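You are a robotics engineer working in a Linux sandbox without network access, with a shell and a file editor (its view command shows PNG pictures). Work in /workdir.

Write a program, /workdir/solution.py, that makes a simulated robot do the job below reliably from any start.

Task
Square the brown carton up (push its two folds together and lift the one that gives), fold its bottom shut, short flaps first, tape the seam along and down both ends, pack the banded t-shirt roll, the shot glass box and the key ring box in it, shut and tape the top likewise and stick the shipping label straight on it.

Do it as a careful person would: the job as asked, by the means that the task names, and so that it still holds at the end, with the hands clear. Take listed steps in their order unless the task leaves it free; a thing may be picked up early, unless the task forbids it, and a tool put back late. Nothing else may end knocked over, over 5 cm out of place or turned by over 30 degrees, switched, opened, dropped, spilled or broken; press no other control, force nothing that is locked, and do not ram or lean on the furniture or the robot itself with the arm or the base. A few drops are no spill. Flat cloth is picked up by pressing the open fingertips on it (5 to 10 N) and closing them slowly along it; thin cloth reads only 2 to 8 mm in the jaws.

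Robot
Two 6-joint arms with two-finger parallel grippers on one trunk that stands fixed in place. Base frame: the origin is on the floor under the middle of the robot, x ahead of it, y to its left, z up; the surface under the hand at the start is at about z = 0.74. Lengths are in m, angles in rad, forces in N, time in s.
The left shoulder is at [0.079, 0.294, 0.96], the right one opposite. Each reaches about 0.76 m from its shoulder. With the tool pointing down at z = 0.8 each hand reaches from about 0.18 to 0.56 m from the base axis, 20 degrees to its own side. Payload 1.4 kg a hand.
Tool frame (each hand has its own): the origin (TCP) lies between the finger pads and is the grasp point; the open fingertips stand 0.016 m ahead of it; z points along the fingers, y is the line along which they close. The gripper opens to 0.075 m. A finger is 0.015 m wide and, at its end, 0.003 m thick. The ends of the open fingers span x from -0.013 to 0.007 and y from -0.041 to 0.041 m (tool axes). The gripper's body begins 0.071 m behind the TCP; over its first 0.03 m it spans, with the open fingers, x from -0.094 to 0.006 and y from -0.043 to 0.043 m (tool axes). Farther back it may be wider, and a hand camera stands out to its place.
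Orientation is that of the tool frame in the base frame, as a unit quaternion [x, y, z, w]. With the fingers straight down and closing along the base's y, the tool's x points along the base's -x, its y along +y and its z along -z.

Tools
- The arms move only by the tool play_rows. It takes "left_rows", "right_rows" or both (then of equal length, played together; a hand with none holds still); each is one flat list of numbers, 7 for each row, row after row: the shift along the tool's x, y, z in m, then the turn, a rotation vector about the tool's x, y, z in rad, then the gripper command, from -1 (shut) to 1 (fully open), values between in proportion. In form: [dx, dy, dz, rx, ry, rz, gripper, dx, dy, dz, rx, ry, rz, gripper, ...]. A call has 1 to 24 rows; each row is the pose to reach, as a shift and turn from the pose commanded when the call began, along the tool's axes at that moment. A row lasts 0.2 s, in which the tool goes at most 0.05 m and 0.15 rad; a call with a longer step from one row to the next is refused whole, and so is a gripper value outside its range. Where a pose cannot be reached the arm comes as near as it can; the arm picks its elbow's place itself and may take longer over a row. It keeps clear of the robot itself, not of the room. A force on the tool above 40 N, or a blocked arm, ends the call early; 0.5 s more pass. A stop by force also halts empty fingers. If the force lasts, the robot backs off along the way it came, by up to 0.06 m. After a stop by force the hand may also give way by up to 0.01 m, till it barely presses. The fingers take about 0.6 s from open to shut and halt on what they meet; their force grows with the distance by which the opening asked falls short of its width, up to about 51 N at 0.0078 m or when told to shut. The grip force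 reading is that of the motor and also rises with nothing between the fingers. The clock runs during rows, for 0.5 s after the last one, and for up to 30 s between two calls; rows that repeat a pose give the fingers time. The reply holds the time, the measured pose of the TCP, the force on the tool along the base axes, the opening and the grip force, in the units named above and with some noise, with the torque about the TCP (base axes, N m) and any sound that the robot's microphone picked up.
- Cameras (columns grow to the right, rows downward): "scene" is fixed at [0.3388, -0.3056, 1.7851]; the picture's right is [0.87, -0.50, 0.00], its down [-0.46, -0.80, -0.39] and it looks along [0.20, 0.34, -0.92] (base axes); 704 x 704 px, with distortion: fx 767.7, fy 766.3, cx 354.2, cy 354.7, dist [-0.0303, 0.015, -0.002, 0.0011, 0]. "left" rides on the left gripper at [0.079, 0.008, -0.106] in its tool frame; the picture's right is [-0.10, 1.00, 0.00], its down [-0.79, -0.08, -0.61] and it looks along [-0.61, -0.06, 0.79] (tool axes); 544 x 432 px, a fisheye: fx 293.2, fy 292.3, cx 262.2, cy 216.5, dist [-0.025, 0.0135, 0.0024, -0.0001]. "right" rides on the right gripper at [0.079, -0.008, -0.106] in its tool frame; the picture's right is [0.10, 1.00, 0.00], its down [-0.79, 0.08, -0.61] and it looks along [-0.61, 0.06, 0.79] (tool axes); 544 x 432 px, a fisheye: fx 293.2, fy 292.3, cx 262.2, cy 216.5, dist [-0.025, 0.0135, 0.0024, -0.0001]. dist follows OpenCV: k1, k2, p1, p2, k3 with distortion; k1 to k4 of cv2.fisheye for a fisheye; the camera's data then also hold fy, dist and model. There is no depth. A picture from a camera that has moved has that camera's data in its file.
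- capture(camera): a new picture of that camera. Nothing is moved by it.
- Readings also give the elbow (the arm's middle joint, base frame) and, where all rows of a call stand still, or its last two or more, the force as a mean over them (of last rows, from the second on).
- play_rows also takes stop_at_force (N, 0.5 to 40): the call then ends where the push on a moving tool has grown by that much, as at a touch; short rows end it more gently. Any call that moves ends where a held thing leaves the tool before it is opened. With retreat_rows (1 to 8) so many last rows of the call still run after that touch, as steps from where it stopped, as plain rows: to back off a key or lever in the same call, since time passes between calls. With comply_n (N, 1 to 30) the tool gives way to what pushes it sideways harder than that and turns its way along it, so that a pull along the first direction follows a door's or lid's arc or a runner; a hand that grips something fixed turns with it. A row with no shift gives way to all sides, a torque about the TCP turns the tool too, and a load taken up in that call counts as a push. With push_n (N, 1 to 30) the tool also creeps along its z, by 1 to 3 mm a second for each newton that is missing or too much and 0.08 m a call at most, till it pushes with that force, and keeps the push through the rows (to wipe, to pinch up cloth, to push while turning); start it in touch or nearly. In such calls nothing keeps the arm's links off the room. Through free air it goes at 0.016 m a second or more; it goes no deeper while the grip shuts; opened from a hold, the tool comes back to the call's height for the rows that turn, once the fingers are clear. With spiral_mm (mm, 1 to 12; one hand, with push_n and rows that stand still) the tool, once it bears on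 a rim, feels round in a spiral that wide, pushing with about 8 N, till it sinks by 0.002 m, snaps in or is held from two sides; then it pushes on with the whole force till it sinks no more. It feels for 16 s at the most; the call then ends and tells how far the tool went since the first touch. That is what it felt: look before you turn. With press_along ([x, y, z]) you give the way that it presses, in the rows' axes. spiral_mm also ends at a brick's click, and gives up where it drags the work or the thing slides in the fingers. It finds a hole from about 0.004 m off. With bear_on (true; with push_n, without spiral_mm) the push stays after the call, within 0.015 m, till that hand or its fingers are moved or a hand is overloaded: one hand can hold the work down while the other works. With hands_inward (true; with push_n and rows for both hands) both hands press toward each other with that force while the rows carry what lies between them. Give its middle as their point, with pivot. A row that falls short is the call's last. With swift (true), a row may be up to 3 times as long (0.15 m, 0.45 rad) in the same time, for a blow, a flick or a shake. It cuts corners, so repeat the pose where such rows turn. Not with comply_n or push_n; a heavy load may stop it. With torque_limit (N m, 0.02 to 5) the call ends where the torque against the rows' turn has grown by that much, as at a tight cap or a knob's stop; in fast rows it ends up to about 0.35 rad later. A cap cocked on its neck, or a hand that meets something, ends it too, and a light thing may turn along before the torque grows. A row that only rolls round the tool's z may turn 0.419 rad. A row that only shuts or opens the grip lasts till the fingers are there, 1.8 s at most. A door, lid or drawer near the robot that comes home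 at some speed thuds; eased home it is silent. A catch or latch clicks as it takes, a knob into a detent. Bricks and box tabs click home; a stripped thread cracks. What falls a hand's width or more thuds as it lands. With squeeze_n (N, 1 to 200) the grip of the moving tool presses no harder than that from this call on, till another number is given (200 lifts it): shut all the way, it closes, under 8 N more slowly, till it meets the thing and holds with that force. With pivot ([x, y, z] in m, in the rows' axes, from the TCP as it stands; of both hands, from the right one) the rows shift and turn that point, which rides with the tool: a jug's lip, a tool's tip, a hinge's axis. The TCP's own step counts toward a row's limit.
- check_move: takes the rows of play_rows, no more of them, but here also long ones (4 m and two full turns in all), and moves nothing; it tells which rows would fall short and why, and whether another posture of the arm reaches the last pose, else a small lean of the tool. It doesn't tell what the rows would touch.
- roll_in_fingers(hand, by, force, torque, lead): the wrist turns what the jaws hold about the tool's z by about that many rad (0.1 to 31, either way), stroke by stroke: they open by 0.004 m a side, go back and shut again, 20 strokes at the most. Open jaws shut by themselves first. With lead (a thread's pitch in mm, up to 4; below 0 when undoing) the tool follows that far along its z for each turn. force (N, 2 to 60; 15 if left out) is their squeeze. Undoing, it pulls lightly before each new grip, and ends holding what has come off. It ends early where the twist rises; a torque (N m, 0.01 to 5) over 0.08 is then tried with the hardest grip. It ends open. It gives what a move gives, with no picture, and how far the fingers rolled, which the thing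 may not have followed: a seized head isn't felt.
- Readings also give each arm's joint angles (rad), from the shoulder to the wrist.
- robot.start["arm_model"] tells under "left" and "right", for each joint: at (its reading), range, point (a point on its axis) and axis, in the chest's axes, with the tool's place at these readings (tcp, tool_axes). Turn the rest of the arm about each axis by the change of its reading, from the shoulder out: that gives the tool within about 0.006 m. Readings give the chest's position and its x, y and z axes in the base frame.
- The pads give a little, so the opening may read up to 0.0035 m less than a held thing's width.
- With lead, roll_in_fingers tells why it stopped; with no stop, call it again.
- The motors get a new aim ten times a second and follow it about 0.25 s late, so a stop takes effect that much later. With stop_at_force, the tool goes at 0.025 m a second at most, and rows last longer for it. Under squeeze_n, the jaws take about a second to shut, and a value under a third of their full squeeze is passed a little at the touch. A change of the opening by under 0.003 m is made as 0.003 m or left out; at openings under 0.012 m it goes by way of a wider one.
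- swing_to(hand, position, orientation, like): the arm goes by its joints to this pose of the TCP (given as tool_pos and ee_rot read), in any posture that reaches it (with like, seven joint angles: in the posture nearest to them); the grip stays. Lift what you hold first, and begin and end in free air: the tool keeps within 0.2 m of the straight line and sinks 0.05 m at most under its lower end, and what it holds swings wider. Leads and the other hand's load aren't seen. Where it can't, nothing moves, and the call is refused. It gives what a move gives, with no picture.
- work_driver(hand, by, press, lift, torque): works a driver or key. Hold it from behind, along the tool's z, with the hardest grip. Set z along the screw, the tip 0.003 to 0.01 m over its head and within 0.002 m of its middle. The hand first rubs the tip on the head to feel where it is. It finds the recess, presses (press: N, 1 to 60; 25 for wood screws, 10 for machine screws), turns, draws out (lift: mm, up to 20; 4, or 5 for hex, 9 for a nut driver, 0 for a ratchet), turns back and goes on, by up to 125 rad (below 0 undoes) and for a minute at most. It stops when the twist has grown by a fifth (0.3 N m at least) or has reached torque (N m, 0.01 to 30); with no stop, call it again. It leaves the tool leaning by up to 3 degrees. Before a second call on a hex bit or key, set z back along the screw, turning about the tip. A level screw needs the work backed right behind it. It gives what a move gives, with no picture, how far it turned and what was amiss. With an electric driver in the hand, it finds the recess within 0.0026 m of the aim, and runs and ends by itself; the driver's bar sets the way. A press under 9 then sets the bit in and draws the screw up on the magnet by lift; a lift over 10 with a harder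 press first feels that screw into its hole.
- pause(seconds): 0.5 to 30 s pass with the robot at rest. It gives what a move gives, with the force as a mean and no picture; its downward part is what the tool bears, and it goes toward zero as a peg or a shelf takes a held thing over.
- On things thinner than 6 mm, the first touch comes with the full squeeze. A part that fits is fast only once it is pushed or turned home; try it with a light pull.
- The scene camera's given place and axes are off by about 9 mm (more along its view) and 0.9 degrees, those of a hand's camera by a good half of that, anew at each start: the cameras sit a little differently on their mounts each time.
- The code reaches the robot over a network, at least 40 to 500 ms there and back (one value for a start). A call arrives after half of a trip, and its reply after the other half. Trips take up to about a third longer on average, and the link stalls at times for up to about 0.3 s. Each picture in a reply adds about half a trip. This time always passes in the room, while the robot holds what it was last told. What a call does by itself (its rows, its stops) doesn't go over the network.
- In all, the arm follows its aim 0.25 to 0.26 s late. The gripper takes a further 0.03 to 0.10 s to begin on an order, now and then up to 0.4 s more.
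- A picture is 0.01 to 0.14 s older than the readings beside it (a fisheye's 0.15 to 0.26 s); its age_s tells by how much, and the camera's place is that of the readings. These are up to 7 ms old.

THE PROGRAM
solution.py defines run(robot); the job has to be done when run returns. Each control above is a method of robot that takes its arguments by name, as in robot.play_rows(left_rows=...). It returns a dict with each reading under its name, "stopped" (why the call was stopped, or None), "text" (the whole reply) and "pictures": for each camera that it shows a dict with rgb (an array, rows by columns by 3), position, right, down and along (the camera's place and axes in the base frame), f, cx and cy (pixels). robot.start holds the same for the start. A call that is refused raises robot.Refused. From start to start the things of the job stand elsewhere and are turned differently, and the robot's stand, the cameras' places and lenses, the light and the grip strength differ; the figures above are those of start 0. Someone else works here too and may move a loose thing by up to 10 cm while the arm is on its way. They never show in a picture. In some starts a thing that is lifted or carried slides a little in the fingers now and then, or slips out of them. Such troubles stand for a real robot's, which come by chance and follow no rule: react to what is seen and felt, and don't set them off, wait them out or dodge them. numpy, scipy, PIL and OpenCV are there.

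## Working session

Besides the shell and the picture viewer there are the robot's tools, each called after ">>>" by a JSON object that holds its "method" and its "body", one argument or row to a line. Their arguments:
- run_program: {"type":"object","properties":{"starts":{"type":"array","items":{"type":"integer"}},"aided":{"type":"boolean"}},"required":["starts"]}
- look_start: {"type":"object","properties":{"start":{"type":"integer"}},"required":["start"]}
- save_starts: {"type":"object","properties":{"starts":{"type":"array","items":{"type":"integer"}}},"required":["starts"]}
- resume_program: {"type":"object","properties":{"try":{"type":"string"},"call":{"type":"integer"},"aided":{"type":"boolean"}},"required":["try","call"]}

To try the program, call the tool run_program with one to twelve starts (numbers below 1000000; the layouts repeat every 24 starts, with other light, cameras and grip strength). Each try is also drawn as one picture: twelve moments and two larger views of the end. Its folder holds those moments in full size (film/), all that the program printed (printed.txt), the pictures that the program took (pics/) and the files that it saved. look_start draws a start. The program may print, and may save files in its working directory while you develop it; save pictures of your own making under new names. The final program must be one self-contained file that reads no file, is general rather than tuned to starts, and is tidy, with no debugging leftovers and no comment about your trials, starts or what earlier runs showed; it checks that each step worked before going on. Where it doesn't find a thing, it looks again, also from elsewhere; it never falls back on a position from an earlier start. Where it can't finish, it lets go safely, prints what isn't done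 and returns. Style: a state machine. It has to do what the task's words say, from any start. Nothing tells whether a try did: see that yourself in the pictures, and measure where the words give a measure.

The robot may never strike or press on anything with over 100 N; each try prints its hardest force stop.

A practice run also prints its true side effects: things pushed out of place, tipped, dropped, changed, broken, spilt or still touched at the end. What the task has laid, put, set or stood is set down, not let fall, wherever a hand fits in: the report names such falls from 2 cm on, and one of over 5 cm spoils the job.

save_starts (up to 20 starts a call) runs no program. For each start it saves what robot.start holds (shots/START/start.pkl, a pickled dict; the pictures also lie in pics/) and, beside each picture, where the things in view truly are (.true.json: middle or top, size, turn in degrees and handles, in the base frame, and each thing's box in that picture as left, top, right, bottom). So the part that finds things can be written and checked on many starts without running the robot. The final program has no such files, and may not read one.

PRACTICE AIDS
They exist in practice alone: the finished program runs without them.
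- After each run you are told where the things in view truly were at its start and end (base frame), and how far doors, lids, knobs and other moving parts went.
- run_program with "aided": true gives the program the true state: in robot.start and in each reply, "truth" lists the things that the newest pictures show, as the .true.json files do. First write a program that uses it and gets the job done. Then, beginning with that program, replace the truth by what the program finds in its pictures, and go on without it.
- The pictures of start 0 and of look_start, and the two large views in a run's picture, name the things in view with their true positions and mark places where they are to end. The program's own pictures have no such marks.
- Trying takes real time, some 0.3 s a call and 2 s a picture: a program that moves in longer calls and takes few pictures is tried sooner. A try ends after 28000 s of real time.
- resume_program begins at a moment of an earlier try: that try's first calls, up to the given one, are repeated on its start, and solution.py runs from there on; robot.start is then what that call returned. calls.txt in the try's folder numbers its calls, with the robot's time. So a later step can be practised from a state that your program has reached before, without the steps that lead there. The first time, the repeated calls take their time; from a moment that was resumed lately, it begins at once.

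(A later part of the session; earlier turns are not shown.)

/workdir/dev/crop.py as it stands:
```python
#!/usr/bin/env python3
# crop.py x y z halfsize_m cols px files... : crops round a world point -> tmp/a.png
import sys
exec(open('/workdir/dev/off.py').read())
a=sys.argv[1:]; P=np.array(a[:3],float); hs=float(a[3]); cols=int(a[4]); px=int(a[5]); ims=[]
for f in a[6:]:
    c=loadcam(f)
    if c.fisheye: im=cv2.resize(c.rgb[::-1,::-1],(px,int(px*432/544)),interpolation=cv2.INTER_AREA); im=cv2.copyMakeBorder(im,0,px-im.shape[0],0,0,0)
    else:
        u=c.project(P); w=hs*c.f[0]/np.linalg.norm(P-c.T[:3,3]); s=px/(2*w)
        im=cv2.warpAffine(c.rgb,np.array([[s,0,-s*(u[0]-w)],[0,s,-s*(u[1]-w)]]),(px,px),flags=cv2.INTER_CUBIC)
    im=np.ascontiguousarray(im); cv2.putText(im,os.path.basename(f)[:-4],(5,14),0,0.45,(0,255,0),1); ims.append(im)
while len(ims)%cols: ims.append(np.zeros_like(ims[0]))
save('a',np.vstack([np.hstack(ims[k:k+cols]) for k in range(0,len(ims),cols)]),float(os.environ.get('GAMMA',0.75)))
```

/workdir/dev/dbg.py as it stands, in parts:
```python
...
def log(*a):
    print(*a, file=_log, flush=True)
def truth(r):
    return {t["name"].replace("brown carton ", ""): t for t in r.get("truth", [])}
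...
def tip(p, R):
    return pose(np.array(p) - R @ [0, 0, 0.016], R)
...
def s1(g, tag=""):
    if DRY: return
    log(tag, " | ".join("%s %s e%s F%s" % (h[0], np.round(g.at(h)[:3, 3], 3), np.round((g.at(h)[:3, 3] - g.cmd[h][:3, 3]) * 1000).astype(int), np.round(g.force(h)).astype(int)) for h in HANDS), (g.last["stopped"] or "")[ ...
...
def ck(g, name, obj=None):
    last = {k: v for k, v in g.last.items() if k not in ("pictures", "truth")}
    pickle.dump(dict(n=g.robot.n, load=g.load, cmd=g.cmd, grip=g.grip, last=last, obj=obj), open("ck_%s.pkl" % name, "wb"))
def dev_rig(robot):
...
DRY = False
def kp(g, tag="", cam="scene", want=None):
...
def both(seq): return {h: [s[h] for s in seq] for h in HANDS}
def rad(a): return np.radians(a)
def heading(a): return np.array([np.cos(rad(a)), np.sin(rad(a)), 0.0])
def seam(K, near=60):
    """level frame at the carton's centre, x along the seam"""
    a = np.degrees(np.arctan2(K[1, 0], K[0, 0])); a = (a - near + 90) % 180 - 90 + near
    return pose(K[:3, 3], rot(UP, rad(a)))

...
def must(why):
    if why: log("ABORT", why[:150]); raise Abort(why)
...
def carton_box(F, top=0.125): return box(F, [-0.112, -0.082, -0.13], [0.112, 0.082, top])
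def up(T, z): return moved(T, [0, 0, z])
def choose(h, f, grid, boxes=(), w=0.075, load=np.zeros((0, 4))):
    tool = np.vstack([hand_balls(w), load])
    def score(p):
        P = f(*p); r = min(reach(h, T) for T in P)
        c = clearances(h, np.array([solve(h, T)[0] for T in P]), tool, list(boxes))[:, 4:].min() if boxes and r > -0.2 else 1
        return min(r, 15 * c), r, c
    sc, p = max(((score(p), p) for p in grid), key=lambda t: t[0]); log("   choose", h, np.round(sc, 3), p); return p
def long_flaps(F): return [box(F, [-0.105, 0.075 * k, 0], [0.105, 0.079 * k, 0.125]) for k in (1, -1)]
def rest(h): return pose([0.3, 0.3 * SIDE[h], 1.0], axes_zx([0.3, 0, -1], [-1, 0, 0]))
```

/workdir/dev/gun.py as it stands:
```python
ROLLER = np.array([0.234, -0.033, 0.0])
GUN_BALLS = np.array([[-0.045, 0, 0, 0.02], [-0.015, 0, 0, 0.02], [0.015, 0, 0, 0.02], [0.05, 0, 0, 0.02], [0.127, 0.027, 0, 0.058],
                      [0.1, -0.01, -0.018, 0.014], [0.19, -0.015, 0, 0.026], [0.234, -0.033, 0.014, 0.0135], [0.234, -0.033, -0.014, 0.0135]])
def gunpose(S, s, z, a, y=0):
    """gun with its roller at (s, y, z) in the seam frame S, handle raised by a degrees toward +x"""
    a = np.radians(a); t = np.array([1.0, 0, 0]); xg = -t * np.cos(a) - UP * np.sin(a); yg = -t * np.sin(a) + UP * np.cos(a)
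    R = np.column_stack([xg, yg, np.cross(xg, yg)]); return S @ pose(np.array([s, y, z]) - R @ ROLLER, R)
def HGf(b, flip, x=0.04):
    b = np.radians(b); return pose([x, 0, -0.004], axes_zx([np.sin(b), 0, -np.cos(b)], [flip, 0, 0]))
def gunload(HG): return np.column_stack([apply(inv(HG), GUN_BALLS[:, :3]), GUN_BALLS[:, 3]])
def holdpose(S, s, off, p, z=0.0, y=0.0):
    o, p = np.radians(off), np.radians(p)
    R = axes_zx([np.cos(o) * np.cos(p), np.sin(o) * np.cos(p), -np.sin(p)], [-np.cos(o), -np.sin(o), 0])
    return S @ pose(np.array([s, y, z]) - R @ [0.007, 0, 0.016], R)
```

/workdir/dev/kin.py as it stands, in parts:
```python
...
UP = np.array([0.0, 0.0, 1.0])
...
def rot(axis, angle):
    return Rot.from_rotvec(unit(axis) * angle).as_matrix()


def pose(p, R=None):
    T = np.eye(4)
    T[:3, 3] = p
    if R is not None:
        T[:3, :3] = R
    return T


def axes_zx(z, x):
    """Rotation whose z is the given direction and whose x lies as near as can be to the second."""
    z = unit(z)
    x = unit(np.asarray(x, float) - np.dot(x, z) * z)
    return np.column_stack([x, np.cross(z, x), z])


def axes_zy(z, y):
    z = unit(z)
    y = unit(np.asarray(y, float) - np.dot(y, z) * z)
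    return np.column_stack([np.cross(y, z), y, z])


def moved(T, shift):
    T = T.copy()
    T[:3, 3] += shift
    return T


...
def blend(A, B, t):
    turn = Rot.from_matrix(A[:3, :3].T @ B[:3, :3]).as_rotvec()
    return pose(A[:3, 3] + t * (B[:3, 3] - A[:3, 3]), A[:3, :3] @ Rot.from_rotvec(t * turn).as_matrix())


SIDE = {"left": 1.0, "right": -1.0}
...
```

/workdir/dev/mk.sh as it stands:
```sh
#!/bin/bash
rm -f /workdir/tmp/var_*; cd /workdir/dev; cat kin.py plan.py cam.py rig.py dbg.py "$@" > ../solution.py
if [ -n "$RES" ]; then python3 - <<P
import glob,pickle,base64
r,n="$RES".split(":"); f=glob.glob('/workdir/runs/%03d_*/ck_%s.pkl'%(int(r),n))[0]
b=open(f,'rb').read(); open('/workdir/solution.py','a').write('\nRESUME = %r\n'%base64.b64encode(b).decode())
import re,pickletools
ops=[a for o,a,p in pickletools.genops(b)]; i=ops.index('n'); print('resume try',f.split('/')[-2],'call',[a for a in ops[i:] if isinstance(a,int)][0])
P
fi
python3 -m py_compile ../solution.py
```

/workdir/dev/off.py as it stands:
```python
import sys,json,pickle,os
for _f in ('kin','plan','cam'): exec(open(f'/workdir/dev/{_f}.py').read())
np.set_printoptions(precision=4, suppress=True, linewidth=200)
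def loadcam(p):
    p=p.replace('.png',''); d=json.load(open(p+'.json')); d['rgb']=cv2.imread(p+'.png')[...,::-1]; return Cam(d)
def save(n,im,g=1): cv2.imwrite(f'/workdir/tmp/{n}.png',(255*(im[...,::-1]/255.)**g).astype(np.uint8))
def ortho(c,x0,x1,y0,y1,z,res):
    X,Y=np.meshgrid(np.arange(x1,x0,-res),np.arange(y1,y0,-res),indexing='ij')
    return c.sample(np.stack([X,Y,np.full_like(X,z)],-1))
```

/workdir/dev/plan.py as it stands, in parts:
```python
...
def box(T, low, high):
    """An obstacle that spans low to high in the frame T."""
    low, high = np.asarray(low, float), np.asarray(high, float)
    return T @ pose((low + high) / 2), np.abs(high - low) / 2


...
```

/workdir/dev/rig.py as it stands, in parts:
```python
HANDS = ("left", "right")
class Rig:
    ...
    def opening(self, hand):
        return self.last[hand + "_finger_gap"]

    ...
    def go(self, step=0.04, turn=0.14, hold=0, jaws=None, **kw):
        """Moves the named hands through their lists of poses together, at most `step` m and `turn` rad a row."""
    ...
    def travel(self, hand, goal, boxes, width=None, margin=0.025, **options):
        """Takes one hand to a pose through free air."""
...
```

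```bash
cd /workdir && cat > dev/e25.py <<'E'
def ends(F, u, z, tilt):
    return {h: F @ tip([SIDE[h] * (0.107 - u), 0, 0.047 + z], axes_zx([-SIDE[h] * np.sin(rad(tilt)), 0, -np.cos(rad(tilt))], [SIDE[h], 0, 0])) for h in HANDS}
def short_flaps(g, F):
    for h in HANDS: must(g.travel(h, ends(F, -0.03, 0.085, 5)[h], [carton_box(F)], 0.075, 0.015))
    for k in ((-0.022, 0.045, 0), (-0.007, 0.035, 5), (0.013, 0.03, 14), (0.033, 0.02, 25), (0.05, -0.005, 30), (0.045, -0.035, 30)):
        must(g.go(**ends(F, *k), step=0.008)); s1(g, k); kp(g, "     ")
    must(g.go(**both([ends(F, 0.045, 0.03, 30), ends(F, 0.02, 0.07, 25)]), step=0.02))
    F = seam(kp(g, "pushed"), 90); ck(g, "pushed", F)
    must(g.travel("right", rest("right"), [carton_box(F, 0.075)] + long_flaps(F)))
    for h in HANDS:
        e = SIDE[h]
        def P(tilt, lean, y, w, z, clear=0.012):
            R = rot([1, 0, 0], -rad(lean)) @ axes_zx([-e * np.sin(rad(tilt)), 0, -np.cos(rad(tilt))], [0, 1, 0])
            return F @ pose(np.array([e * (0.105 + clear - w * np.cos(rad(tilt))), y, 0.047 + z]) - R @ [0, w / 2 * np.sign(-e * R[0, 1]), 0.016], R)
        p = choose(h, lambda *p: [P(*p, 0.066, 0.05), P(*p, 0.066, -0.025), P(*p, 0.012, -0.027, 0.004)], itertools.product((10,), (0, 5, 10, 15, 20), (0, 0.01, 0.02, 0.03, 0.04)), long_flaps(F), 0.06)
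        must(g.travel(h, P(*p, 0.066, 0.05), [carton_box(F, 0.075)] + long_flaps(F), 0.066, 0.015))
        must(g.go(**{h: P(*p, 0.066, -0.032)}, step=0.012)); s1(g, "in"); kp(g)
        g.go(**{h: P(*p, 0.03, -0.033, 0.006)}, jaws={h: 0.03}, step=0.006)
        g.go(**{h: P(*p, 0.012, -0.032, 0.004)}, step=0.006); g.go(jaws={h: 0.008}, hold=5); s1(g, "pinch"); log(g.opening(h)); kp(g)
        g.go(**{h: P(*p, 0.05, -0.02)}, jaws={h: 0.05}, step=0.008); g.go(**{h: P(*p, 0.05, 0.04)}, step=0.02)
        F = seam(kp(g, "    rest"), 90)
        must(g.travel(h, rest(h), [carton_box(F, 0.055)] + long_flaps(F), None, 0.015))
    F = seam(kp(g, "short"), 90); ck(g, "short", F); return F
def turn(g, F, S):
    def grip(y, lean, s, x, up=0): return pose([x, y, 0.105 + up], axes_zy([np.sin(rad(lean)), 0, -np.cos(rad(lean))], [0, s, 0]))
    h = "right"
    p = choose(h, lambda *p: [F @ grip(*p, 0.05), F @ grip(*p), S @ grip(*p), S @ grip(*p, 0.05)], itertools.product((0.077, -0.077), (0, 15, 30, 45), (1, -1), (-0.06, -0.03, 0, 0.03)))
    must(g.travel(h, F @ grip(*p, 0.05), [carton_box(F)], 0.05, 0.015)); g.go(**{h: F @ grip(*p)}); g.go(jaws={h: 0}, hold=4)
    g.go(**{h: [blend(F, S, t) @ grip(*p, 0.004) for t in (0.25, 0.5, 0.75, 1)]}, turn=0.08, step=0.02); g.go(jaws={h: 0.04}, hold=3); g.go(**{h: S @ grip(*p, 0.05)})
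    F = seam(kp(g, "turned", want=S), 25); ck(g, "turned", F); return F
def long_push(g, F):
    def push(h, a, r=0.052):
        s = SIDE[h]; a = rad(a)
        R = axes_zx([0.3 if s > 0 else 0.5, -s * 0.7, -1], [0, s, 0] if s > 0 else heading(235))
        return F @ tip([0, s * (0.0767 - r * np.sin(a) + 0.014 * np.cos(a)), 0.051 + r * np.cos(a) + 0.004 * np.sin(a)], R)
    Q = lambda a: {h: push(h, a) for h in HANDS}
    for h in HANDS: must(g.travel(h, moved(Q(-20)[h], F[:3, 1] * SIDE[h] * 0.01), [carton_box(F)], 0.0, 0.015))
    for a0, a1 in ((-15, 40), (45, 90), (95, 115)):
        must(g.go(**both([Q(a) for a in range(a0, a1 + 1, 5)]))); s1(g, a1); K = kp(g)
    g.go(**both([Q(a) for a in range(110, 9, -10)])); F = seam(kp(g, "off"), 25); ck(g, "long", F); return F
def run(robot):
    g = dev_rig(robot); F = seam(g.obj, 90)
    F = short_flaps(g, F)
    F = turn(g, F, pose([0.40, 0.0, 0.866], rot(UP, rad(25))))
    F = long_push(g, F)
E
RES=33:up dev/mk.sh gun.py e25.py; dev/dry
```

```text
resume try 033_start14 call 73
   choose left [0.112 0.299 0.007] (10, 0, 0.03)
0.008000000000000002
   choose right [0.112 0.31  0.007] (10, 0, 0.03)
0.008000000000000002
   choose right [0.851 0.851 1.   ] (0.077, 45, 1, 0)
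!!ARMS -0.033
!!ARMS -0.024
!!ARMS 0.0
!!ARMS -0.003
!!ARMS -0.003
```

```bash
cd /workdir && sed -i 's/    for h in HANDS: must(g.travel(h, moved(Q(-20)/    for h in HANDS[::-1]: must(g.travel(h, moved(Q(-20)/; s/-s \* 0.7, -1\]/-s * 0.9, -1]/; s/(0, 15, 30, 45), (1, -1), (-0.06/(0, 15, 30), (1, -1), (-0.06/' dev/e25.py; RES=33:up dev/mk.sh gun.py e25.py; dev/dry
```

```text
resume try 033_start14 call 73
   choose left [0.112 0.299 0.007] (10, 0, 0.03)
0.008000000000000002
   choose right [0.112 0.31  0.007] (10, 0, 0.03)
0.008000000000000002
   choose right [0.484 0.484 1.   ] (0.077, 30, 1, -0.06)
```

>>> {"method": "resume_program", "body": {
  "try": "033_start14",
  "call": 73,
  "aided": true
}}

```text
start 14: the program ran to its end; ended at 252 s after 57 calls; force stops 0; side effects: carton front bottom is still touched; picture: runs/042_start14/film.png
truly, at the start (base frame, m): banded t-shirt roll middle [0.453, 0.375, 0.76], turned 15.0 degrees; brown carton inside top [0.418, 0.173, 0.818], turned -88.0 degrees; shot glass box middle [0.525, -0.192, 0.762], turned -73.0 degrees; key ring box middle [0.381, -0.274, 0.753], turned 40.0 degrees; shipping label middle [0.641, -0.197, 0.815], turned -86.0 degrees; brown carton left bottom flap middle [0.377, 0.202, 0.748], turned to 0.0 degrees (shut 90.0, open 0.0); brown carton front bottom flap middle [0.374, 0.172, 0.742], turned to 0.0 degrees (shut 90.0, open 0.0); brown carton left wall middle [0.462, 0.205, 0.748], turned to 2.0 degrees (shut 90.0, open 0.0); silicone wrap middle [0.472, -0.398, 0.772], turned -90.0 degrees; silicone wrap middle [0.472, -0.315, 0.772], turned -90.0 degrees; brown carton back bottom flap middle [0.38, 0.022, 0.751], turned to 0.0 degrees (shut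 90.0, open 0.0); brown carton left top flap middle [0.547, 0.208, 0.748], turned to 0.0 degrees (shut 90.0, open 0.0); brown carton front top flap middle [0.552, 0.178, 0.742], turned to 0.0 degrees (shut 90.0, open 0.0); brown carton right bottom flap middle [0.385, -0.008, 0.744], turned to -0.0 degrees (shut 90.0, open 0.0); brown carton back wall middle [0.468, 0.025, 0.751], turned to 178.0 degrees (shut 90.0, open 0.0); silicone wrap middle [0.555, -0.398, 0.772], turned -90.0 degrees
truly, at the end (base frame, m): brown carton middle [0.377, 0.087, 0.868], turned -139.0 degrees; banded t-shirt roll middle [0.27, 0.389, 0.76], turned 0.0 degrees; brown carton inside top [0.427, 0.028, 0.912], turned -139.0 degrees; shot glass box middle [0.253, -0.342, 0.762], turned -179.0 degrees; key ring box middle [0.248, -0.418, 0.753], turned 1.0 degrees; shipping label middle [0.641, -0.197, 0.815], turned -86.0 degrees; brown carton back bottom flap middle [0.415, -0.063, 0.955], turned to -1.5 degrees (shut 90.0, open 0.0); brown carton front bottom flap middle [0.378, 0.086, 0.956], turned to 1.5 degrees (shut 90.0, open 0.0); brown carton right bottom flap middle [0.32, -0.056, 0.952], turned to 8.3 degrees (shut 90.0, open 0.0); brown carton back wall middle [0.414, -0.062, 0.866], turned to 117.2 degrees (shut 90.0, open 0.0); brown carton left bottom flap middle [0.48, 0.082, 0.952], turned to -4.3 degrees (shut 90.0, open 0.0); brown carton right wall middle [0.314, -0.056, 0.867], turned to 62.8 degrees (shut 90.0, open 0.0); brown carton left wall middle [0.477, 0.081, 0.867], turned to 62.8 degrees (shut 90.0, open 0.0); brown carton back top flap middle [0.412, -0.06, 0.778], turned to 2.9 degrees (shut 90.0, open 0.0); brown carton front top flap middle [0.377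, 0.087, 0.779], turned to 1.3 degrees (shut 90.0, open 0.0); brown carton right top flap middle [0.313, -0.056, 0.782], turned to 0.0 degrees (shut 90.0, open 0.0)
truly, parts that move: brown carton left bottom flap turns from 90 (shut) to 0 (open) degrees: 0 at the start, -36.2 to 74.5 on the way, -4.3 at the end; brown carton front bottom flap turns from 90 (shut) to 0 (open) degrees: 0 at the start, -7.3 to 4.8 on the way, 1.5 at the end; brown carton left wall turns from 90 (shut) to 0 (open) degrees: 2 at the start, 2 to 87.8 on the way, 62.8 at the end; brown carton back bottom flap turns from 90 (shut) to 0 (open) degrees: 0 at the start, -1.6 to 0.4 on the way, -1.5 at the end; brown carton left top flap turns from 90 (shut) to 0 (open) degrees: 0 at the start, 0 to 0 on the way, -0 at the end; brown carton front top flap turns from 90 (shut) to 0 (open) degrees: 0 at the start, -14.5 to 1.4 on the way, 1.3 at the end; brown carton right bottom flap turns from 90 (shut) to 0 (open) degrees: -0 at the start, -0 to 27.5 on the way, 8.3 at the end; brown carton back wall turns from 90 (shut) to 0 (open) degrees: 178 at the start, 92.2 to 178 on the way, 117.2 at the end
```

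```bash
cd /workdir && dev/show | sed 's/backwall=[0-9]* //; s/rightwall=[0-9]* //'; python3 dev/crop.py 0.38 0 0.9 0.22 4 400 $(ls $(dev/last)pics/*scene.png | sed -n '3p;6p;8p;10p;13p;16p;18p;$p')
```

```text
/workdir/runs/042_start14/
(-0.022, 0.045, 0) l [0.35  0.157 0.989] e[-2  3 15] F[-1  1 10] | r [ 0.344 -0.104  0.985] e[ 0 -1 11] F[-1 -2  4] 
      #77 t=158 leftB=7 leftwall=82 rightB=2 | c [0.349 0.027 0.866] x [0.03 1.   0.  ] z [-0.  0. -1.]
(-0.007, 0.035, 5) l [0.349 0.142 0.976] e[-2  1 11] F[ 1 -1 10] | r [ 0.348 -0.092  0.98 ] e[ 4 -2 16] F[-1 -2  6] 
      #79 t=161 leftB=23 leftwall=82 rightB=11 | c [0.351 0.027 0.866] x [0.03 1.   0.  ] z [-0.  0. -1.]
(0.013, 0.03, 14) l [0.347 0.131 0.959] e[-4  8  1] F[0 2 2] | r [ 0.347 -0.077  0.967] e[ 3 -4  8] F[3 1 5] 
      #81 t=163 leftB=28 leftwall=86 rightB=27 | c [0.351 0.022 0.866] x [0.01 1.   0.  ] z [-0.  0. -1.]
(0.033, 0.02, 25) l [0.345 0.137 0.946] e[-6 31 -2] F[6 4 6] | r [ 0.337 -0.086  0.944] e[ -8 -31  -4] F[-4 -7  3] 
      #83 t=165 leftB=27 leftwall=86 rightB=25 | c [0.35  0.022 0.866] x [0. 1. 0.] z [-0.  0. -1.]
(0.05, -0.005, 30) l [0.345 0.128 0.934] e[-5 37 12] F[ 2 10 17] | r [ 0.333 -0.092  0.925] e[-12 -52   3] F[  3 -10  14] 
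      #85 t=168 frontB=-4 leftB=66 leftwall=86 rightB=28 | c [0.351 0.022 0.866] x [0. 1. 0.] z [ 0.  0. -1.]
(0.045, -0.035, 30) l [0.36  0.129 0.928] e[10 34 36] F[ 1 13 25] | r [ 0.348 -0.093  0.924] e[  3 -48  32] F[  6 -16  26] 
      #87 t=170 frontB=-7 frontT=-14 leftB=74 leftwall=86 rightB=24 | c [0.369 0.022 0.864] x [0. 1. 0.] z [-0.  0. -1.]
pushed #89 t=173 leftB=39 leftwall=85 rightB=12 | c [0.36  0.04  0.866] x [-0.  1.  0.] z [-0.  0. -1.]
   choose left [0.112 0.297 0.007] (10, 0, 0.03)
in l [0.331 0.126 0.933] e[ 1 -1 42] F[ 0  1 25] | r [ 0.3   -0.299  1.002] e[0 1 2] F[1 0 1] 
 #93 t=184 backT=6 frontT=-4 leftB=39 leftwall=85 rightB=12 | c [0.363 0.04  0.866] x [ 0.  1. -0.] z [-0. -0. -1.]
pinch l [0.333 0.138 0.923] e[ 3 -8 27] F[-1  2 17] | r [ 0.3   -0.299  1.001] e[0 1 1] F[1 0 1] 
0.0079
 #97 t=190 backT=5 frontT=-2 leftB=-12 leftwall=88 rightB=12 | c [0.368 0.024 0.866] x [-0.04  1.    0.  ] z [-0.  0. -1.]
    rest #100 t=193 backT=3 leftB=-4 leftwall=86 rightB=12 | c [0.365 0.02  0.866] x [-0.04  1.    0.  ] z [-0.  0. -1.]
   choose right [0.112 0.259 0.007] (10, 0, 0.03)
in l [0.3   0.298 1.002] e[ 0 -2  2] F[2 0 1] | r [ 0.341 -0.068  0.89 ] e[ 2  1 -1] F[1 1 1] 
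 #104 t=201 backT=3 leftB=-4 leftwall=83 rightB=12 | c [0.337 0.142 0.866] x [ 0.19  0.98 -0.  ] z [ 0. -0. -1.]
pinch l [0.3   0.298 1.002] e[ 0 -2  2] F[1 0 1] | r [ 0.34  -0.084  0.892] e[ 1  3 -4] F[0 0 0] 
0.0077
 #108 t=206 backT=3 leftB=-4 leftwall=83 rightB=12 | c [0.337 0.142 0.866] x [ 0.19  0.98 -0.  ] z [ 0. -0. -1.]
    rest #111 t=210 leftB=-4 leftwall=83 rightB=12 | c [0.337 0.143 0.866] x [0.19 0.98 0.  ] z [-0.  0. -1.]
short #113 t=213 leftB=-4 leftwall=83 rightB=12 | c [0.337 0.143 0.866] x [0.2  0.98 0.01] z [-0.01  0.01 -1.  ]
   choose right [0.484 0.484 1.   ] (0.077, 30, 1, -0.06)
turned #120 t=228 backT=3 leftB=-4 leftwall=84 rightB=12 | c [0.394 0.004 0.866] x [ 0.92  0.4  -0.  ] z [ 0. -0. -1.]
40 l [0.352 0.082 0.952] e[-13  21 -19] F[-4  6 -2] | r [ 0.436 -0.075  0.97 ] e[ 21 -17  -1] F[ 5 -6  2] 
 #124 t=241 backT=3 frontB=4 leftB=-4 leftwall=78 rightB=12 | c [0.402 0.005 0.867] x [ 0.89  0.45 -0.  ] z [ 0.   -0.01 -1.  ]
90 l [0.361 0.069 0.923] e[-16  35 -10] F[-8 12  8] | r [ 0.475 -0.064  0.968] e[ 72 -34  36] F[  9 -13   8] 
 #126 t=244 backT=4 frontB=5 leftB=-4 leftwall=77 rightB=12 | c [0.428 0.005 0.866] x [ 0.78  0.62 -0.  ] z [ 0.01 -0.01 -1.  ]
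115 l [0.366 0.062 0.915] e[-11  29   4] F[-8 10 15] | r [ 0.491 -0.061  0.967] e[ 88 -32  57] F[  8 -12  10] 
 #128 t=247 backT=5 frontB=3 frontT=-2 leftB=-4 leftwall=79 rightB=12 | c [0.438 0.004 0.866] x [ 0.74  0.67 -0.  ] z [ 0.   -0.01 -1.  ]
off #130 t=251 backT=3 leftB=-4 leftwall=63 rightB=8 | c [0.396 0.011 0.867] x [0.87 0.5  0.  ] z [ 0.01 -0.01 -1.  ]
130 251.3 s capture
```

View /workdir/tmp/a.png

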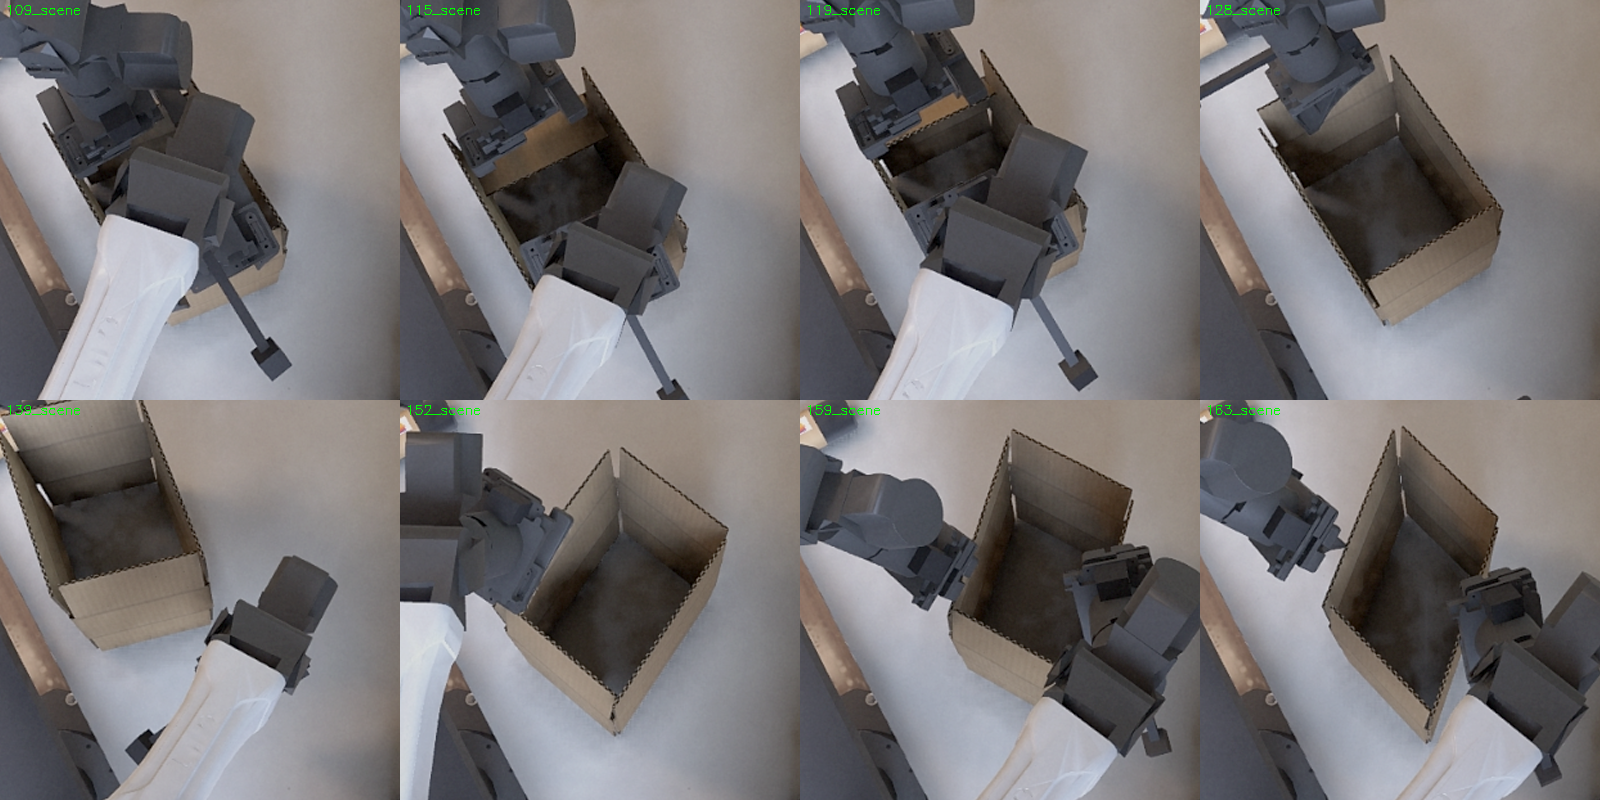

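```bash
cd /workdir && python3 - <<'E'
s=open('/workdir/dev/e25.py').read()
s=s.replace("[carton_box(F)], 0.075, 0.015))\n    for k in ((-0.022, 0.045, 0), (-0.007, 0.035, 5), (0.013, 0.03, 14), (0.033, 0.02, 25), (0.05, -0.005, 30), (0.045, -0.035, 30)):",
"[carton_box(F)], 0.055, 0.015))\n    for k in ((-0.022, 0.045, 0), (-0.007, 0.037, 5), (0.01, 0.044, 14), (0.03, 0.05, 27), (0.05, 0.03, 33), (0.055, 0.0, 35), (0.048, -0.04, 35)):")
s=s.replace("ends(F, 0.045, 0.03, 30), ends(F, 0.02, 0.07, 25)","ends(F, 0.045, 0.02, 35), ends(F, 0.02, 0.07, 30)")
s=s.replace('''ck(g, "pushed", F)''','''ck(g, "pushed", F); need(g, "left bottom flap", 55)''').replace('''ck(g, "short", F)''','''ck(g, "short", F); need(g, "left bottom flap", 80); need(g, "right bottom flap", 80)''')
open('/workdir/dev/e25.py','w').write(s)
E
cat >> dev/dbg.py <<'E'
def need(g, name, lo):
    if not DRY and truth(g.seen).get(name, {"now": 999})["now"] < lo: must("flap " + name)
E
RES=33:up dev/mk.sh gun.py e25.py; dev/dry
```

```text
resume try 033_start14 call 73
   choose left [0.112 0.299 0.007] (10, 0, 0.03)
0.008000000000000002
   choose right [0.112 0.31  0.007] (10, 0, 0.03)
0.008000000000000002
   choose right [0.484 0.484 1.   ] (0.077, 30, 1, -0.06)
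```

>>> {"method": "resume_program", "body": {
  "try": "033_start14",
  "call": 73,
  "aided": true
}}

```text
start 14: the program crashed; ended at 176 s after 18 calls; force stops 0; side effects: none; picture: runs/043_start14/film.png
truly, at the start (base frame, m): banded t-shirt roll middle [0.453, 0.375, 0.76], turned 15.0 degrees; brown carton inside top [0.418, 0.173, 0.818], turned -88.0 degrees; shot glass box middle [0.525, -0.192, 0.762], turned -73.0 degrees; key ring box middle [0.381, -0.274, 0.753], turned 40.0 degrees; shipping label middle [0.641, -0.197, 0.815], turned -86.0 degrees; brown carton left bottom flap middle [0.377, 0.202, 0.748], turned to 0.0 degrees (shut 90.0, open 0.0); brown carton front bottom flap middle [0.374, 0.172, 0.742], turned to 0.0 degrees (shut 90.0, open 0.0); brown carton left wall middle [0.462, 0.205, 0.748], turned to 2.0 degrees (shut 90.0, open 0.0); silicone wrap middle [0.472, -0.398, 0.772], turned -90.0 degrees; silicone wrap middle [0.472, -0.315, 0.772], turned -90.0 degrees; brown carton back bottom flap middle [0.38, 0.022, 0.751], turned to 0.0 degrees (shut 90.0, open 0.0); brown carton left top flap middle [0.547, 0.208, 0.748], turned to 0.0 degrees (shut 90.0, open 0.0); brown carton front top flap middle [0.552, 0.178, 0.742], turned to 0.0 degrees (shut 90.0, open 0.0); brown carton right bottom flap middle [0.385, -0.008, 0.744], turned to -0.0 degrees (shut 90.0, open 0.0); brown carton back wall middle [0.468, 0.025, 0.751], turned to 178.0 degrees (shut 90.0, open 0.0); silicone wrap middle [0.555, -0.398, 0.772], turned -90.0 degrees
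truly, at the end (base frame, m): brown carton middle [0.279, 0.049, 0.866], turned -87.0 degrees; banded t-shirt roll middle [0.27, 0.389, 0.76], turned 0.0 degrees; brown carton inside top [0.356, 0.053, 0.911], turned -87.0 degrees; shot glass box middle [0.253, -0.342, 0.762], turned -179.0 degrees; key ring box middle [0.248, -0.418, 0.753], turned 1.0 degrees; shipping label middle [0.641, -0.197, 0.815], turned -86.0 degrees; brown carton right bottom flap middle [0.362, -0.056, 0.951], turned to 9.3 degrees (shut 90.0, open 0.0); brown carton left bottom flap middle [0.349, 0.128, 0.943], turned to 38.4 degrees (shut 90.0, open 0.0); brown carton front bottom flap middle [0.277, 0.048, 0.955], turned to -3.3 degrees (shut 90.0, open 0.0); brown carton back bottom flap middle [0.433, 0.041, 0.955], turned to -0.9 degrees (shut 90.0, open 0.0); brown carton right wall middle [0.362, -0.062, 0.866], turned to 83.8 degrees (shut 90.0, open 0.0); brown carton left wall middle [0.35, 0.151, 0.866], turned to 83.8 degrees (shut 90.0, open 0.0); brown carton back wall middle [0.433, 0.041, 0.866], turned to 96.2 degrees (shut 90.0, open 0.0); brown carton right top flap middle [0.361, -0.062, 0.781], turned to -0.1 degrees (shut 90.0, open 0.0); brown carton left top flap middle [0.35, 0.151, 0.781], turned to 0.1 degrees (shut 90.0, open 0.0); brown carton front top flap middle [0.275, 0.048, 0.778], turned to -6.8 degrees (shut 90.0, open 0.0)
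truly, parts that move: brown carton left bottom flap turns from 90 (shut) to 0 (open) degrees: 0 at the start, 0 to 71.3 on the way, 38.4 at the end; brown carton front bottom flap turns from 90 (shut) to 0 (open) degrees: 0 at the start, -15.5 to 0.1 on the way, -3.3 at the end; brown carton left wall turns from 90 (shut) to 0 (open) degrees: 2 at the start, 2 to 83.8 on the way, 83.8 at the end; brown carton back bottom flap turns from 90 (shut) to 0 (open) degrees: 0 at the start, -0.9 to 0.3 on the way, -0.9 at the end; brown carton left top flap turns from 90 (shut) to 0 (open) degrees: 0 at the start, 0 to 0.1 on the way, 0.1 at the end; brown carton front top flap turns from 90 (shut) to 0 (open) degrees: 0 at the start, -6.8 to 1.4 on the way, -6.8 at the end; brown carton right bottom flap turns from 90 (shut) to 0 (open) degrees: -0 at the start, -0 to 23.3 on the way, 9.3 at the end; brown carton back wall turns from 90 (shut) to 0 (open) degrees: 178 at the start, 96.2 to 178 on the way, 96.2 at the end
Traceback (most recent call last):
  File "solution.py", line 569, in run
    F = short_flaps(g, F)
  File "solution.py", line 534, in short_flaps
    F = seam(kp(g, "pushed"), 90); ck(g, "pushed", F); need(g, "left bottom flap", 55)
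                                                       ~~~~^^^^^^^^^^^^^^^^^^^^^^^^^^^
  File "solution.py", line 512, in need
    if not DRY and truth(g.seen).get(name, {"now": 999})["now"] < lo: must("flap " + name)
                                                                      ~~~~^^^^^^^^^^^^^^^^
  File "solution.py", line 496, in must
    if why: log("ABORT", why[:150]); raise Abort(why)
                                     ^^^^^^^^^^^^^^^^
<run_path>.Abort: flap left bottom flap
```

```bash
cd /workdir && dev/show | sed 's/backwall=[0-9]* //; s/rightwall=[0-9]* //'; python3 dev/crop.py 0.38 0 0.9 0.22 4 400 $(ls $(dev/last)pics/*scene.png | sed -n '8p;9p;11p;14p;17p;19p;20p;$p')
```

```text
/workdir/runs/043_start14/
(-0.022, 0.045, 0) l [0.351 0.158 0.99 ] e[-1  3 16] F[ 1  1 10] | r [ 0.344 -0.104  0.984] e[ 1 -1 10] F[0 0 5] 
      #77 t=158 backT=2 leftB=5 leftwall=82 rightB=2 | c [0.349 0.026 0.866] x [ 0.03  1.   -0.  ] z [ 0. -0. -1.]
(-0.007, 0.037, 5) l [0.35  0.144 0.98 ] e[-2  3 14] F[0 2 9] | r [ 0.347 -0.093  0.98 ] e[ 3 -3 14] F[-2 -2  5] 
      #79 t=160 leftB=18 leftwall=82 rightB=10 | c [0.35  0.027 0.866] x [0.03 1.   0.  ] z [-0.  0. -1.]
(0.01, 0.044, 14) l [0.348 0.135 0.973] e[-3  8  0] F[0 1 2] | r [ 0.347 -0.085  0.978] e[ 3 -9  5] F[7 1 6] 
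      #81 t=163 leftB=24 leftwall=82 rightB=15 | c [0.35  0.027 0.866] x [0.03 1.   0.  ] z [-0.  0. -1.]
(0.03, 0.05, 27) l [0.346 0.128 0.972] e[-4 18 -5] F[-3  5 -1] | r [ 0.342 -0.077  0.971] e[ -3 -19  -6] F[ 2 -2  1] 
      #83 t=165 leftB=25 leftwall=83 rightB=20 | c [0.345 0.024 0.866] x [-0.02  1.   -0.  ] z [ 0. -0. -1.]
(0.05, 0.03, 33) l [0.346 0.112 0.955] e[-4 20 -2] F[2 6 4] | r [ 0.336 -0.08   0.946] e[ -9 -40 -10] F[ 2 -7  5] 
      #85 t=167 frontB=-8 leftB=52 leftwall=82 rightB=23 | c [0.348 0.028 0.866] x [-0.03  1.    0.01] z [-0.    0.01 -1.  ]
(0.055, 0.0, 35) l [0.353 0.11  0.945] e[ 3 23 19] F[ 1  9 16] | r [ 0.334 -0.083  0.924] e[-12 -48  -2] F[  2 -12  15] 
      #87 t=170 frontB=-11 frontT=-4 leftB=65 leftwall=83 rightB=22 | c [0.355 0.032 0.866] x [-0.03  1.    0.  ] z [-0.  0. -1.]
(0.048, -0.04, 35) l [0.371 0.112 0.934] e[21 18 47] F[-3 16 29] | r [ 0.351 -0.083  0.917] e[  6 -40  31] F[  0 -17  27] 
      #89 t=172 backT=20 frontB=-16 leftB=71 leftwall=83 rightB=17 | c [0.374 0.032 0.862] x [-0.03  1.   -0.01] z [ 0.   -0.01 -1.  ]
pushed #91 t=175 frontB=-3 frontT=-7 leftB=38 leftwall=84 rightB=9 | c [0.356 0.045 0.866] x [-0.02  1.    0.  ] z [-0.  0. -1.]
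ABORT flap left bottom flap
                                                                      ~~~~^^^^^^^^^^^^^^^^
  File "solution.py", line 496, in must
    if why: log("ABORT", why[:150]); raise Abort(why)
                                     ^^^^^^^^^^^^^^^^
<run_path>.Abort: flap left bottom flap
91 175.8 s capture
```

View /workdir/tmp/a.png

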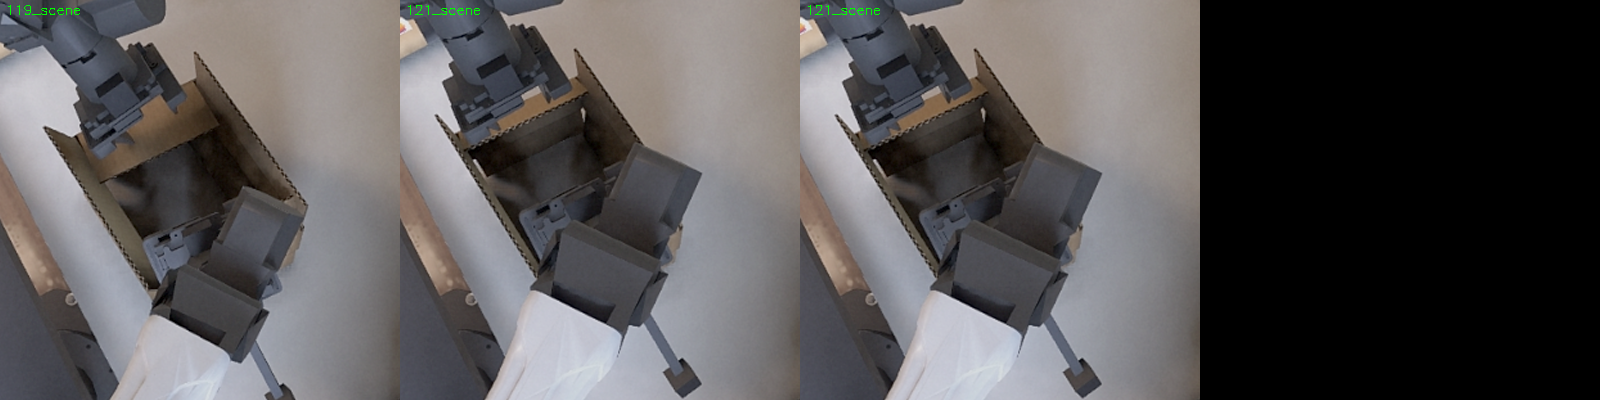

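```bash
cd /workdir; cat > dev/e26.py <<'E'
def hinge(F, k):
    """k: 0 +x end, 1 +y side, 2 -x end, 3 -y side. y inward, z up"""
    o = heading(90 * k); return F @ pose(o * (0.0767 if k % 2 else 0.1067) + [0, 0, 0.051 if k % 2 else 0.047], axes_zy(UP, -o))
def plate(H, k, a): 
    n = 0.105 if k % 2 else 0.074
    return box(H @ pose([0, 0, 0], rot([1, 0, 0], -rad(a))), [-n, -0.002, 0], [n, 0.002, 0.074])
def shape(F, A, skip=None):
    return [carton_box(F, 0.05)] + [plate(hinge(F, k), k, A[k]) for k in range(4) if k != skip]
def pinch(H, a, s, lean, flip, back=0.0):
    R = axes_zy([np.sin(rad(lean)), 0, -np.cos(rad(lean))], [0, flip, 0])
    return H @ pose([0, 0, 0], rot([1, 0, 0], -rad(a))) @ pose([s, 0, 0.062], R) @ pose([0, 0, -back])
def crease(g, h, F, k, A, top, S=None):
    H = hinge(F, k); H2 = H if S is None else hinge(S, k); n = 0.08 if k % 2 else 0.04
    p = choose(h, lambda *p: [pinch(H, 0, *p, 0.045), pinch(H, 0, *p), pinch(H2, 0, *p), pinch(H2, top, *p)] if S is None else [pinch(H2, 0, *p), pinch(H2, top, *p)],
               itertools.product(np.linspace(-n, n, 5), range(-45, 46, 15), (1, -1)), shape(F if S is None else S, A, k), 0.004)
    must(g.travel(h, pinch(H, 0, *p, 0.045), shape(F, A), 0.05, 0.015)); must(g.go(**{h: pinch(H, 0, *p)}, step=0.02)); g.go(jaws={h: 0}, hold=4); log(g.opening(h))
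    if S is not None: must(g.go(**{h: [up(pinch(hinge(blend(F, S, t), k), 0, *p), 0.004) for t in (0.25, 0.5, 0.75, 1)]}, turn=0.08, step=0.02))
    must(g.go(**{h: [pinch(H2, a, *p) for a in np.linspace(0, top, 9)[1:]]}, hold=2)); s1(g, "bent"); kp(g, "   ", want=S)
    g.go(**{h: [pinch(H2, a, *p) for a in np.linspace(top, 0.5 * top, 4)[1:]]}); g.go(jaws={h: 0.04}, hold=2); g.go(**{h: pinch(H2, 0.5 * top, *p, 0.05)})
    A[k] = 0.5 * top; return seam(kp(g, "creased %d" % k), np.degrees(np.arctan2(*(F if S is None else S)[1::-1, 0])))
def square(g, F, S):
    def P(F, yaw, z=0): return {h: F @ pose([SIDE[h] * 0.1067, 0, 0.109 + z], rot(UP, rad(yaw)) @ axes_zx([0, 0, -1], [0, 1, 0])) for h in HANDS}
    for h in HANDS: must(g.travel(h, P(F, 0, 0.03)[h], [carton_box(F)], 0.05, 0.015))
    g.go(**P(F, 0), step=0.02); g.go(jaws={h: 0 for h in HANDS}, hold=4); kp(g, "both")
    g.go(**P(S, -8, 0.003), step=0.02, hold=3); s1(g); kp(g, "over", want=S); g.go(**P(S, 0), jaws={h: 0.04 for h in HANDS}, hold=3); g.go(**P(S, 0, 0.03))
    return seam(kp(g, "square"), 90)
def tuck(g, F, A):
    def P(u, z, w, tilt=10):
        o = {}
        for h in HANDS:
            e = SIDE[h]; R = axes_zx([-e * np.sin(rad(tilt)), 0, -np.cos(rad(tilt))], [0, 1, 0])
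            o[h] = F @ pose(np.array([e * (0.105 - u), 0.028, 0.047 + z]) - R @ [0, w / 2 * np.sign(-e * R[0, 1]), 0.016], R)
        return o
    for h in HANDS: must(g.travel(h, P(0.005, 0.07, 0.07, 20)[h], shape(F, A), 0.07, 0.012))
    for ks in (((0.025, 0.06, 0.07, 20), (0.045, 0.052, 0.07, 15), (0.06, 0.03, 0.07)), ((0.06, 0.0, 0.07), (0.056, -0.03, 0.07))):
        must(g.go(**both([P(*k) for k in ks]), step=0.008)); s1(g, "sweep"); kp(g, "   ")
    g.go(**P(0.024, -0.032, 0.03), jaws={h: 0.03 for h in HANDS}, step=0.006)
    g.go(**P(0.008, -0.032, 0.012), step=0.006); g.go(jaws={h: 0.008 for h in HANDS}, hold=5); s1(g, "pinch"); log([g.opening(h) for h in HANDS]); kp(g)
    g.go(**P(0.035, -0.02, 0.05), jaws={h: 0.05 for h in HANDS}, step=0.008); g.go(**P(0.03, 0.04, 0.05), step=0.02)
    A[0] = A[2] = 88; return seam(kp(g, "tucked"), 90)
def long_push(g, F, A):
    def push(h, a, r=0.058):
        s = SIDE[h]; a = rad(a)
        R = axes_zx([0.3 if s > 0 else 0.5, -s * 0.9, -1], [0, s, 0] if s > 0 else heading(235))
        return F @ tip([0, s * (0.0767 - r * np.sin(a) + 0.01 * np.cos(a)), 0.051 + r * np.cos(a) + 0.004 * np.sin(a)], R)
    Q = lambda a: {h: push(h, a) for h in HANDS}
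    for h in HANDS: must(g.travel(h, moved(Q(5)[h], F[:3, 1] * SIDE[h] * 0.01), shape(F, A), 0.0, 0.015))
    for a0, a1 in ((10, 60), (65, 90), (95, 110)):
        must(g.go(**both([Q(a) for a in range(a0, a1 + 1, 5)]))); s1(g, a1); K = kp(g)
    g.go(**both([Q(a) for a in range(100, 19, -10)])); A[1] = A[3] = 50; return seam(kp(g, "off"), 25)
def run(robot):
    g = dev_rig(robot); F = seam(g.obj, 90); A = [0, 0, 0, 0]
    F = square(g, F, pose([0.36, 0.0, 0.866], rot(UP, rad(90)))); ck(g, "square", F)
    for h, o, k in (("right", "left", 0), ("left", "right", 2)):
        must(g.travel(o, rest(o), shape(F, A), None, 0.015)); F = crease(g, h, F, k, A, 52)
    ck(g, "creased", F); need(g, "left bottom flap", 18); need(g, "right bottom flap", 18)
    F = tuck(g, F, A); ck(g, "short", F); need(g, "left bottom flap", 80); need(g, "right bottom flap", 80)
    must(g.travel("left", rest("left"), shape(F, A), None, 0.015))
    F = crease(g, "right", F, 1, A, 50, pose([0.40, 0.0, 0.866], rot(UP, rad(25)))); ck(g, "turned", F)
    must(g.travel("right", rest("right"), shape(F, A), None, 0.015)); F = crease(g, "left", F, 3, A, 48); ck(g, "creased2", F)
    F = long_push(g, F, A); ck(g, "long", F)
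E
RES=33:up dev/mk.sh gun.py e26.py; dev/dry
```

```text
resume try 033_start14 call 73
!!REACH right -0.01 [0.5851 0.5033 1.0907 1.5477 1.5708 0.6193] [ 0.3442 -0.0811  1.0053]
!!REACH left -0.01 [0.5119 0.5076 1.0852 1.5488 1.5708 0.5119] [0.36   0.1067 1.005 ]
!!REACH right -0.01 [0.5119 0.5076 1.0852 1.5488 1.5708 0.5119] [ 0.36   -0.1067  1.005 ]
!!REACH left 0.0 [0.5252 0.4705 1.0985 1.5347 1.5805 0.4091] [0.3578 0.1091 1.014 ]
   choose right [-0.068  0.005 -0.005] (np.float64(0.019999999999999997), -30, -1)
!!REACH right 0.01 [1.0894 0.8247 0.5249 1.5308 2.0299 1.028 ] [0.3175 0.1067 1.014 ]
0.0
   choose left [-0.068  0.005 -0.005] (np.float64(-0.02), 30, 1)
!!REACH left 0.01 [1.0894 0.8247 0.5249 1.5308 2.0299 1.028 ] [ 0.3175 -0.1067  1.014 ]
0.0
[0.008000000000000002, 0.008000000000000002]
   choose right [-0.002  0.587 -0.   ] (np.float64(0.08), -45, -1)
0.0
   choose left [-0.214 -0.214  1.   ] (np.float64(0.0), 45, -1)
!!REACH left -0.21 [ 1.1278  1.1442  0.2402  1.7502  2.3512 -1.5632] [ 0.4046 -0.0804  1.0126]
!!REACH left -0.04 [ 1.1112  1.0379  0.506   1.5744  2.3559 -1.6037] [ 0.4132 -0.0785  1.0002]
0.0
```

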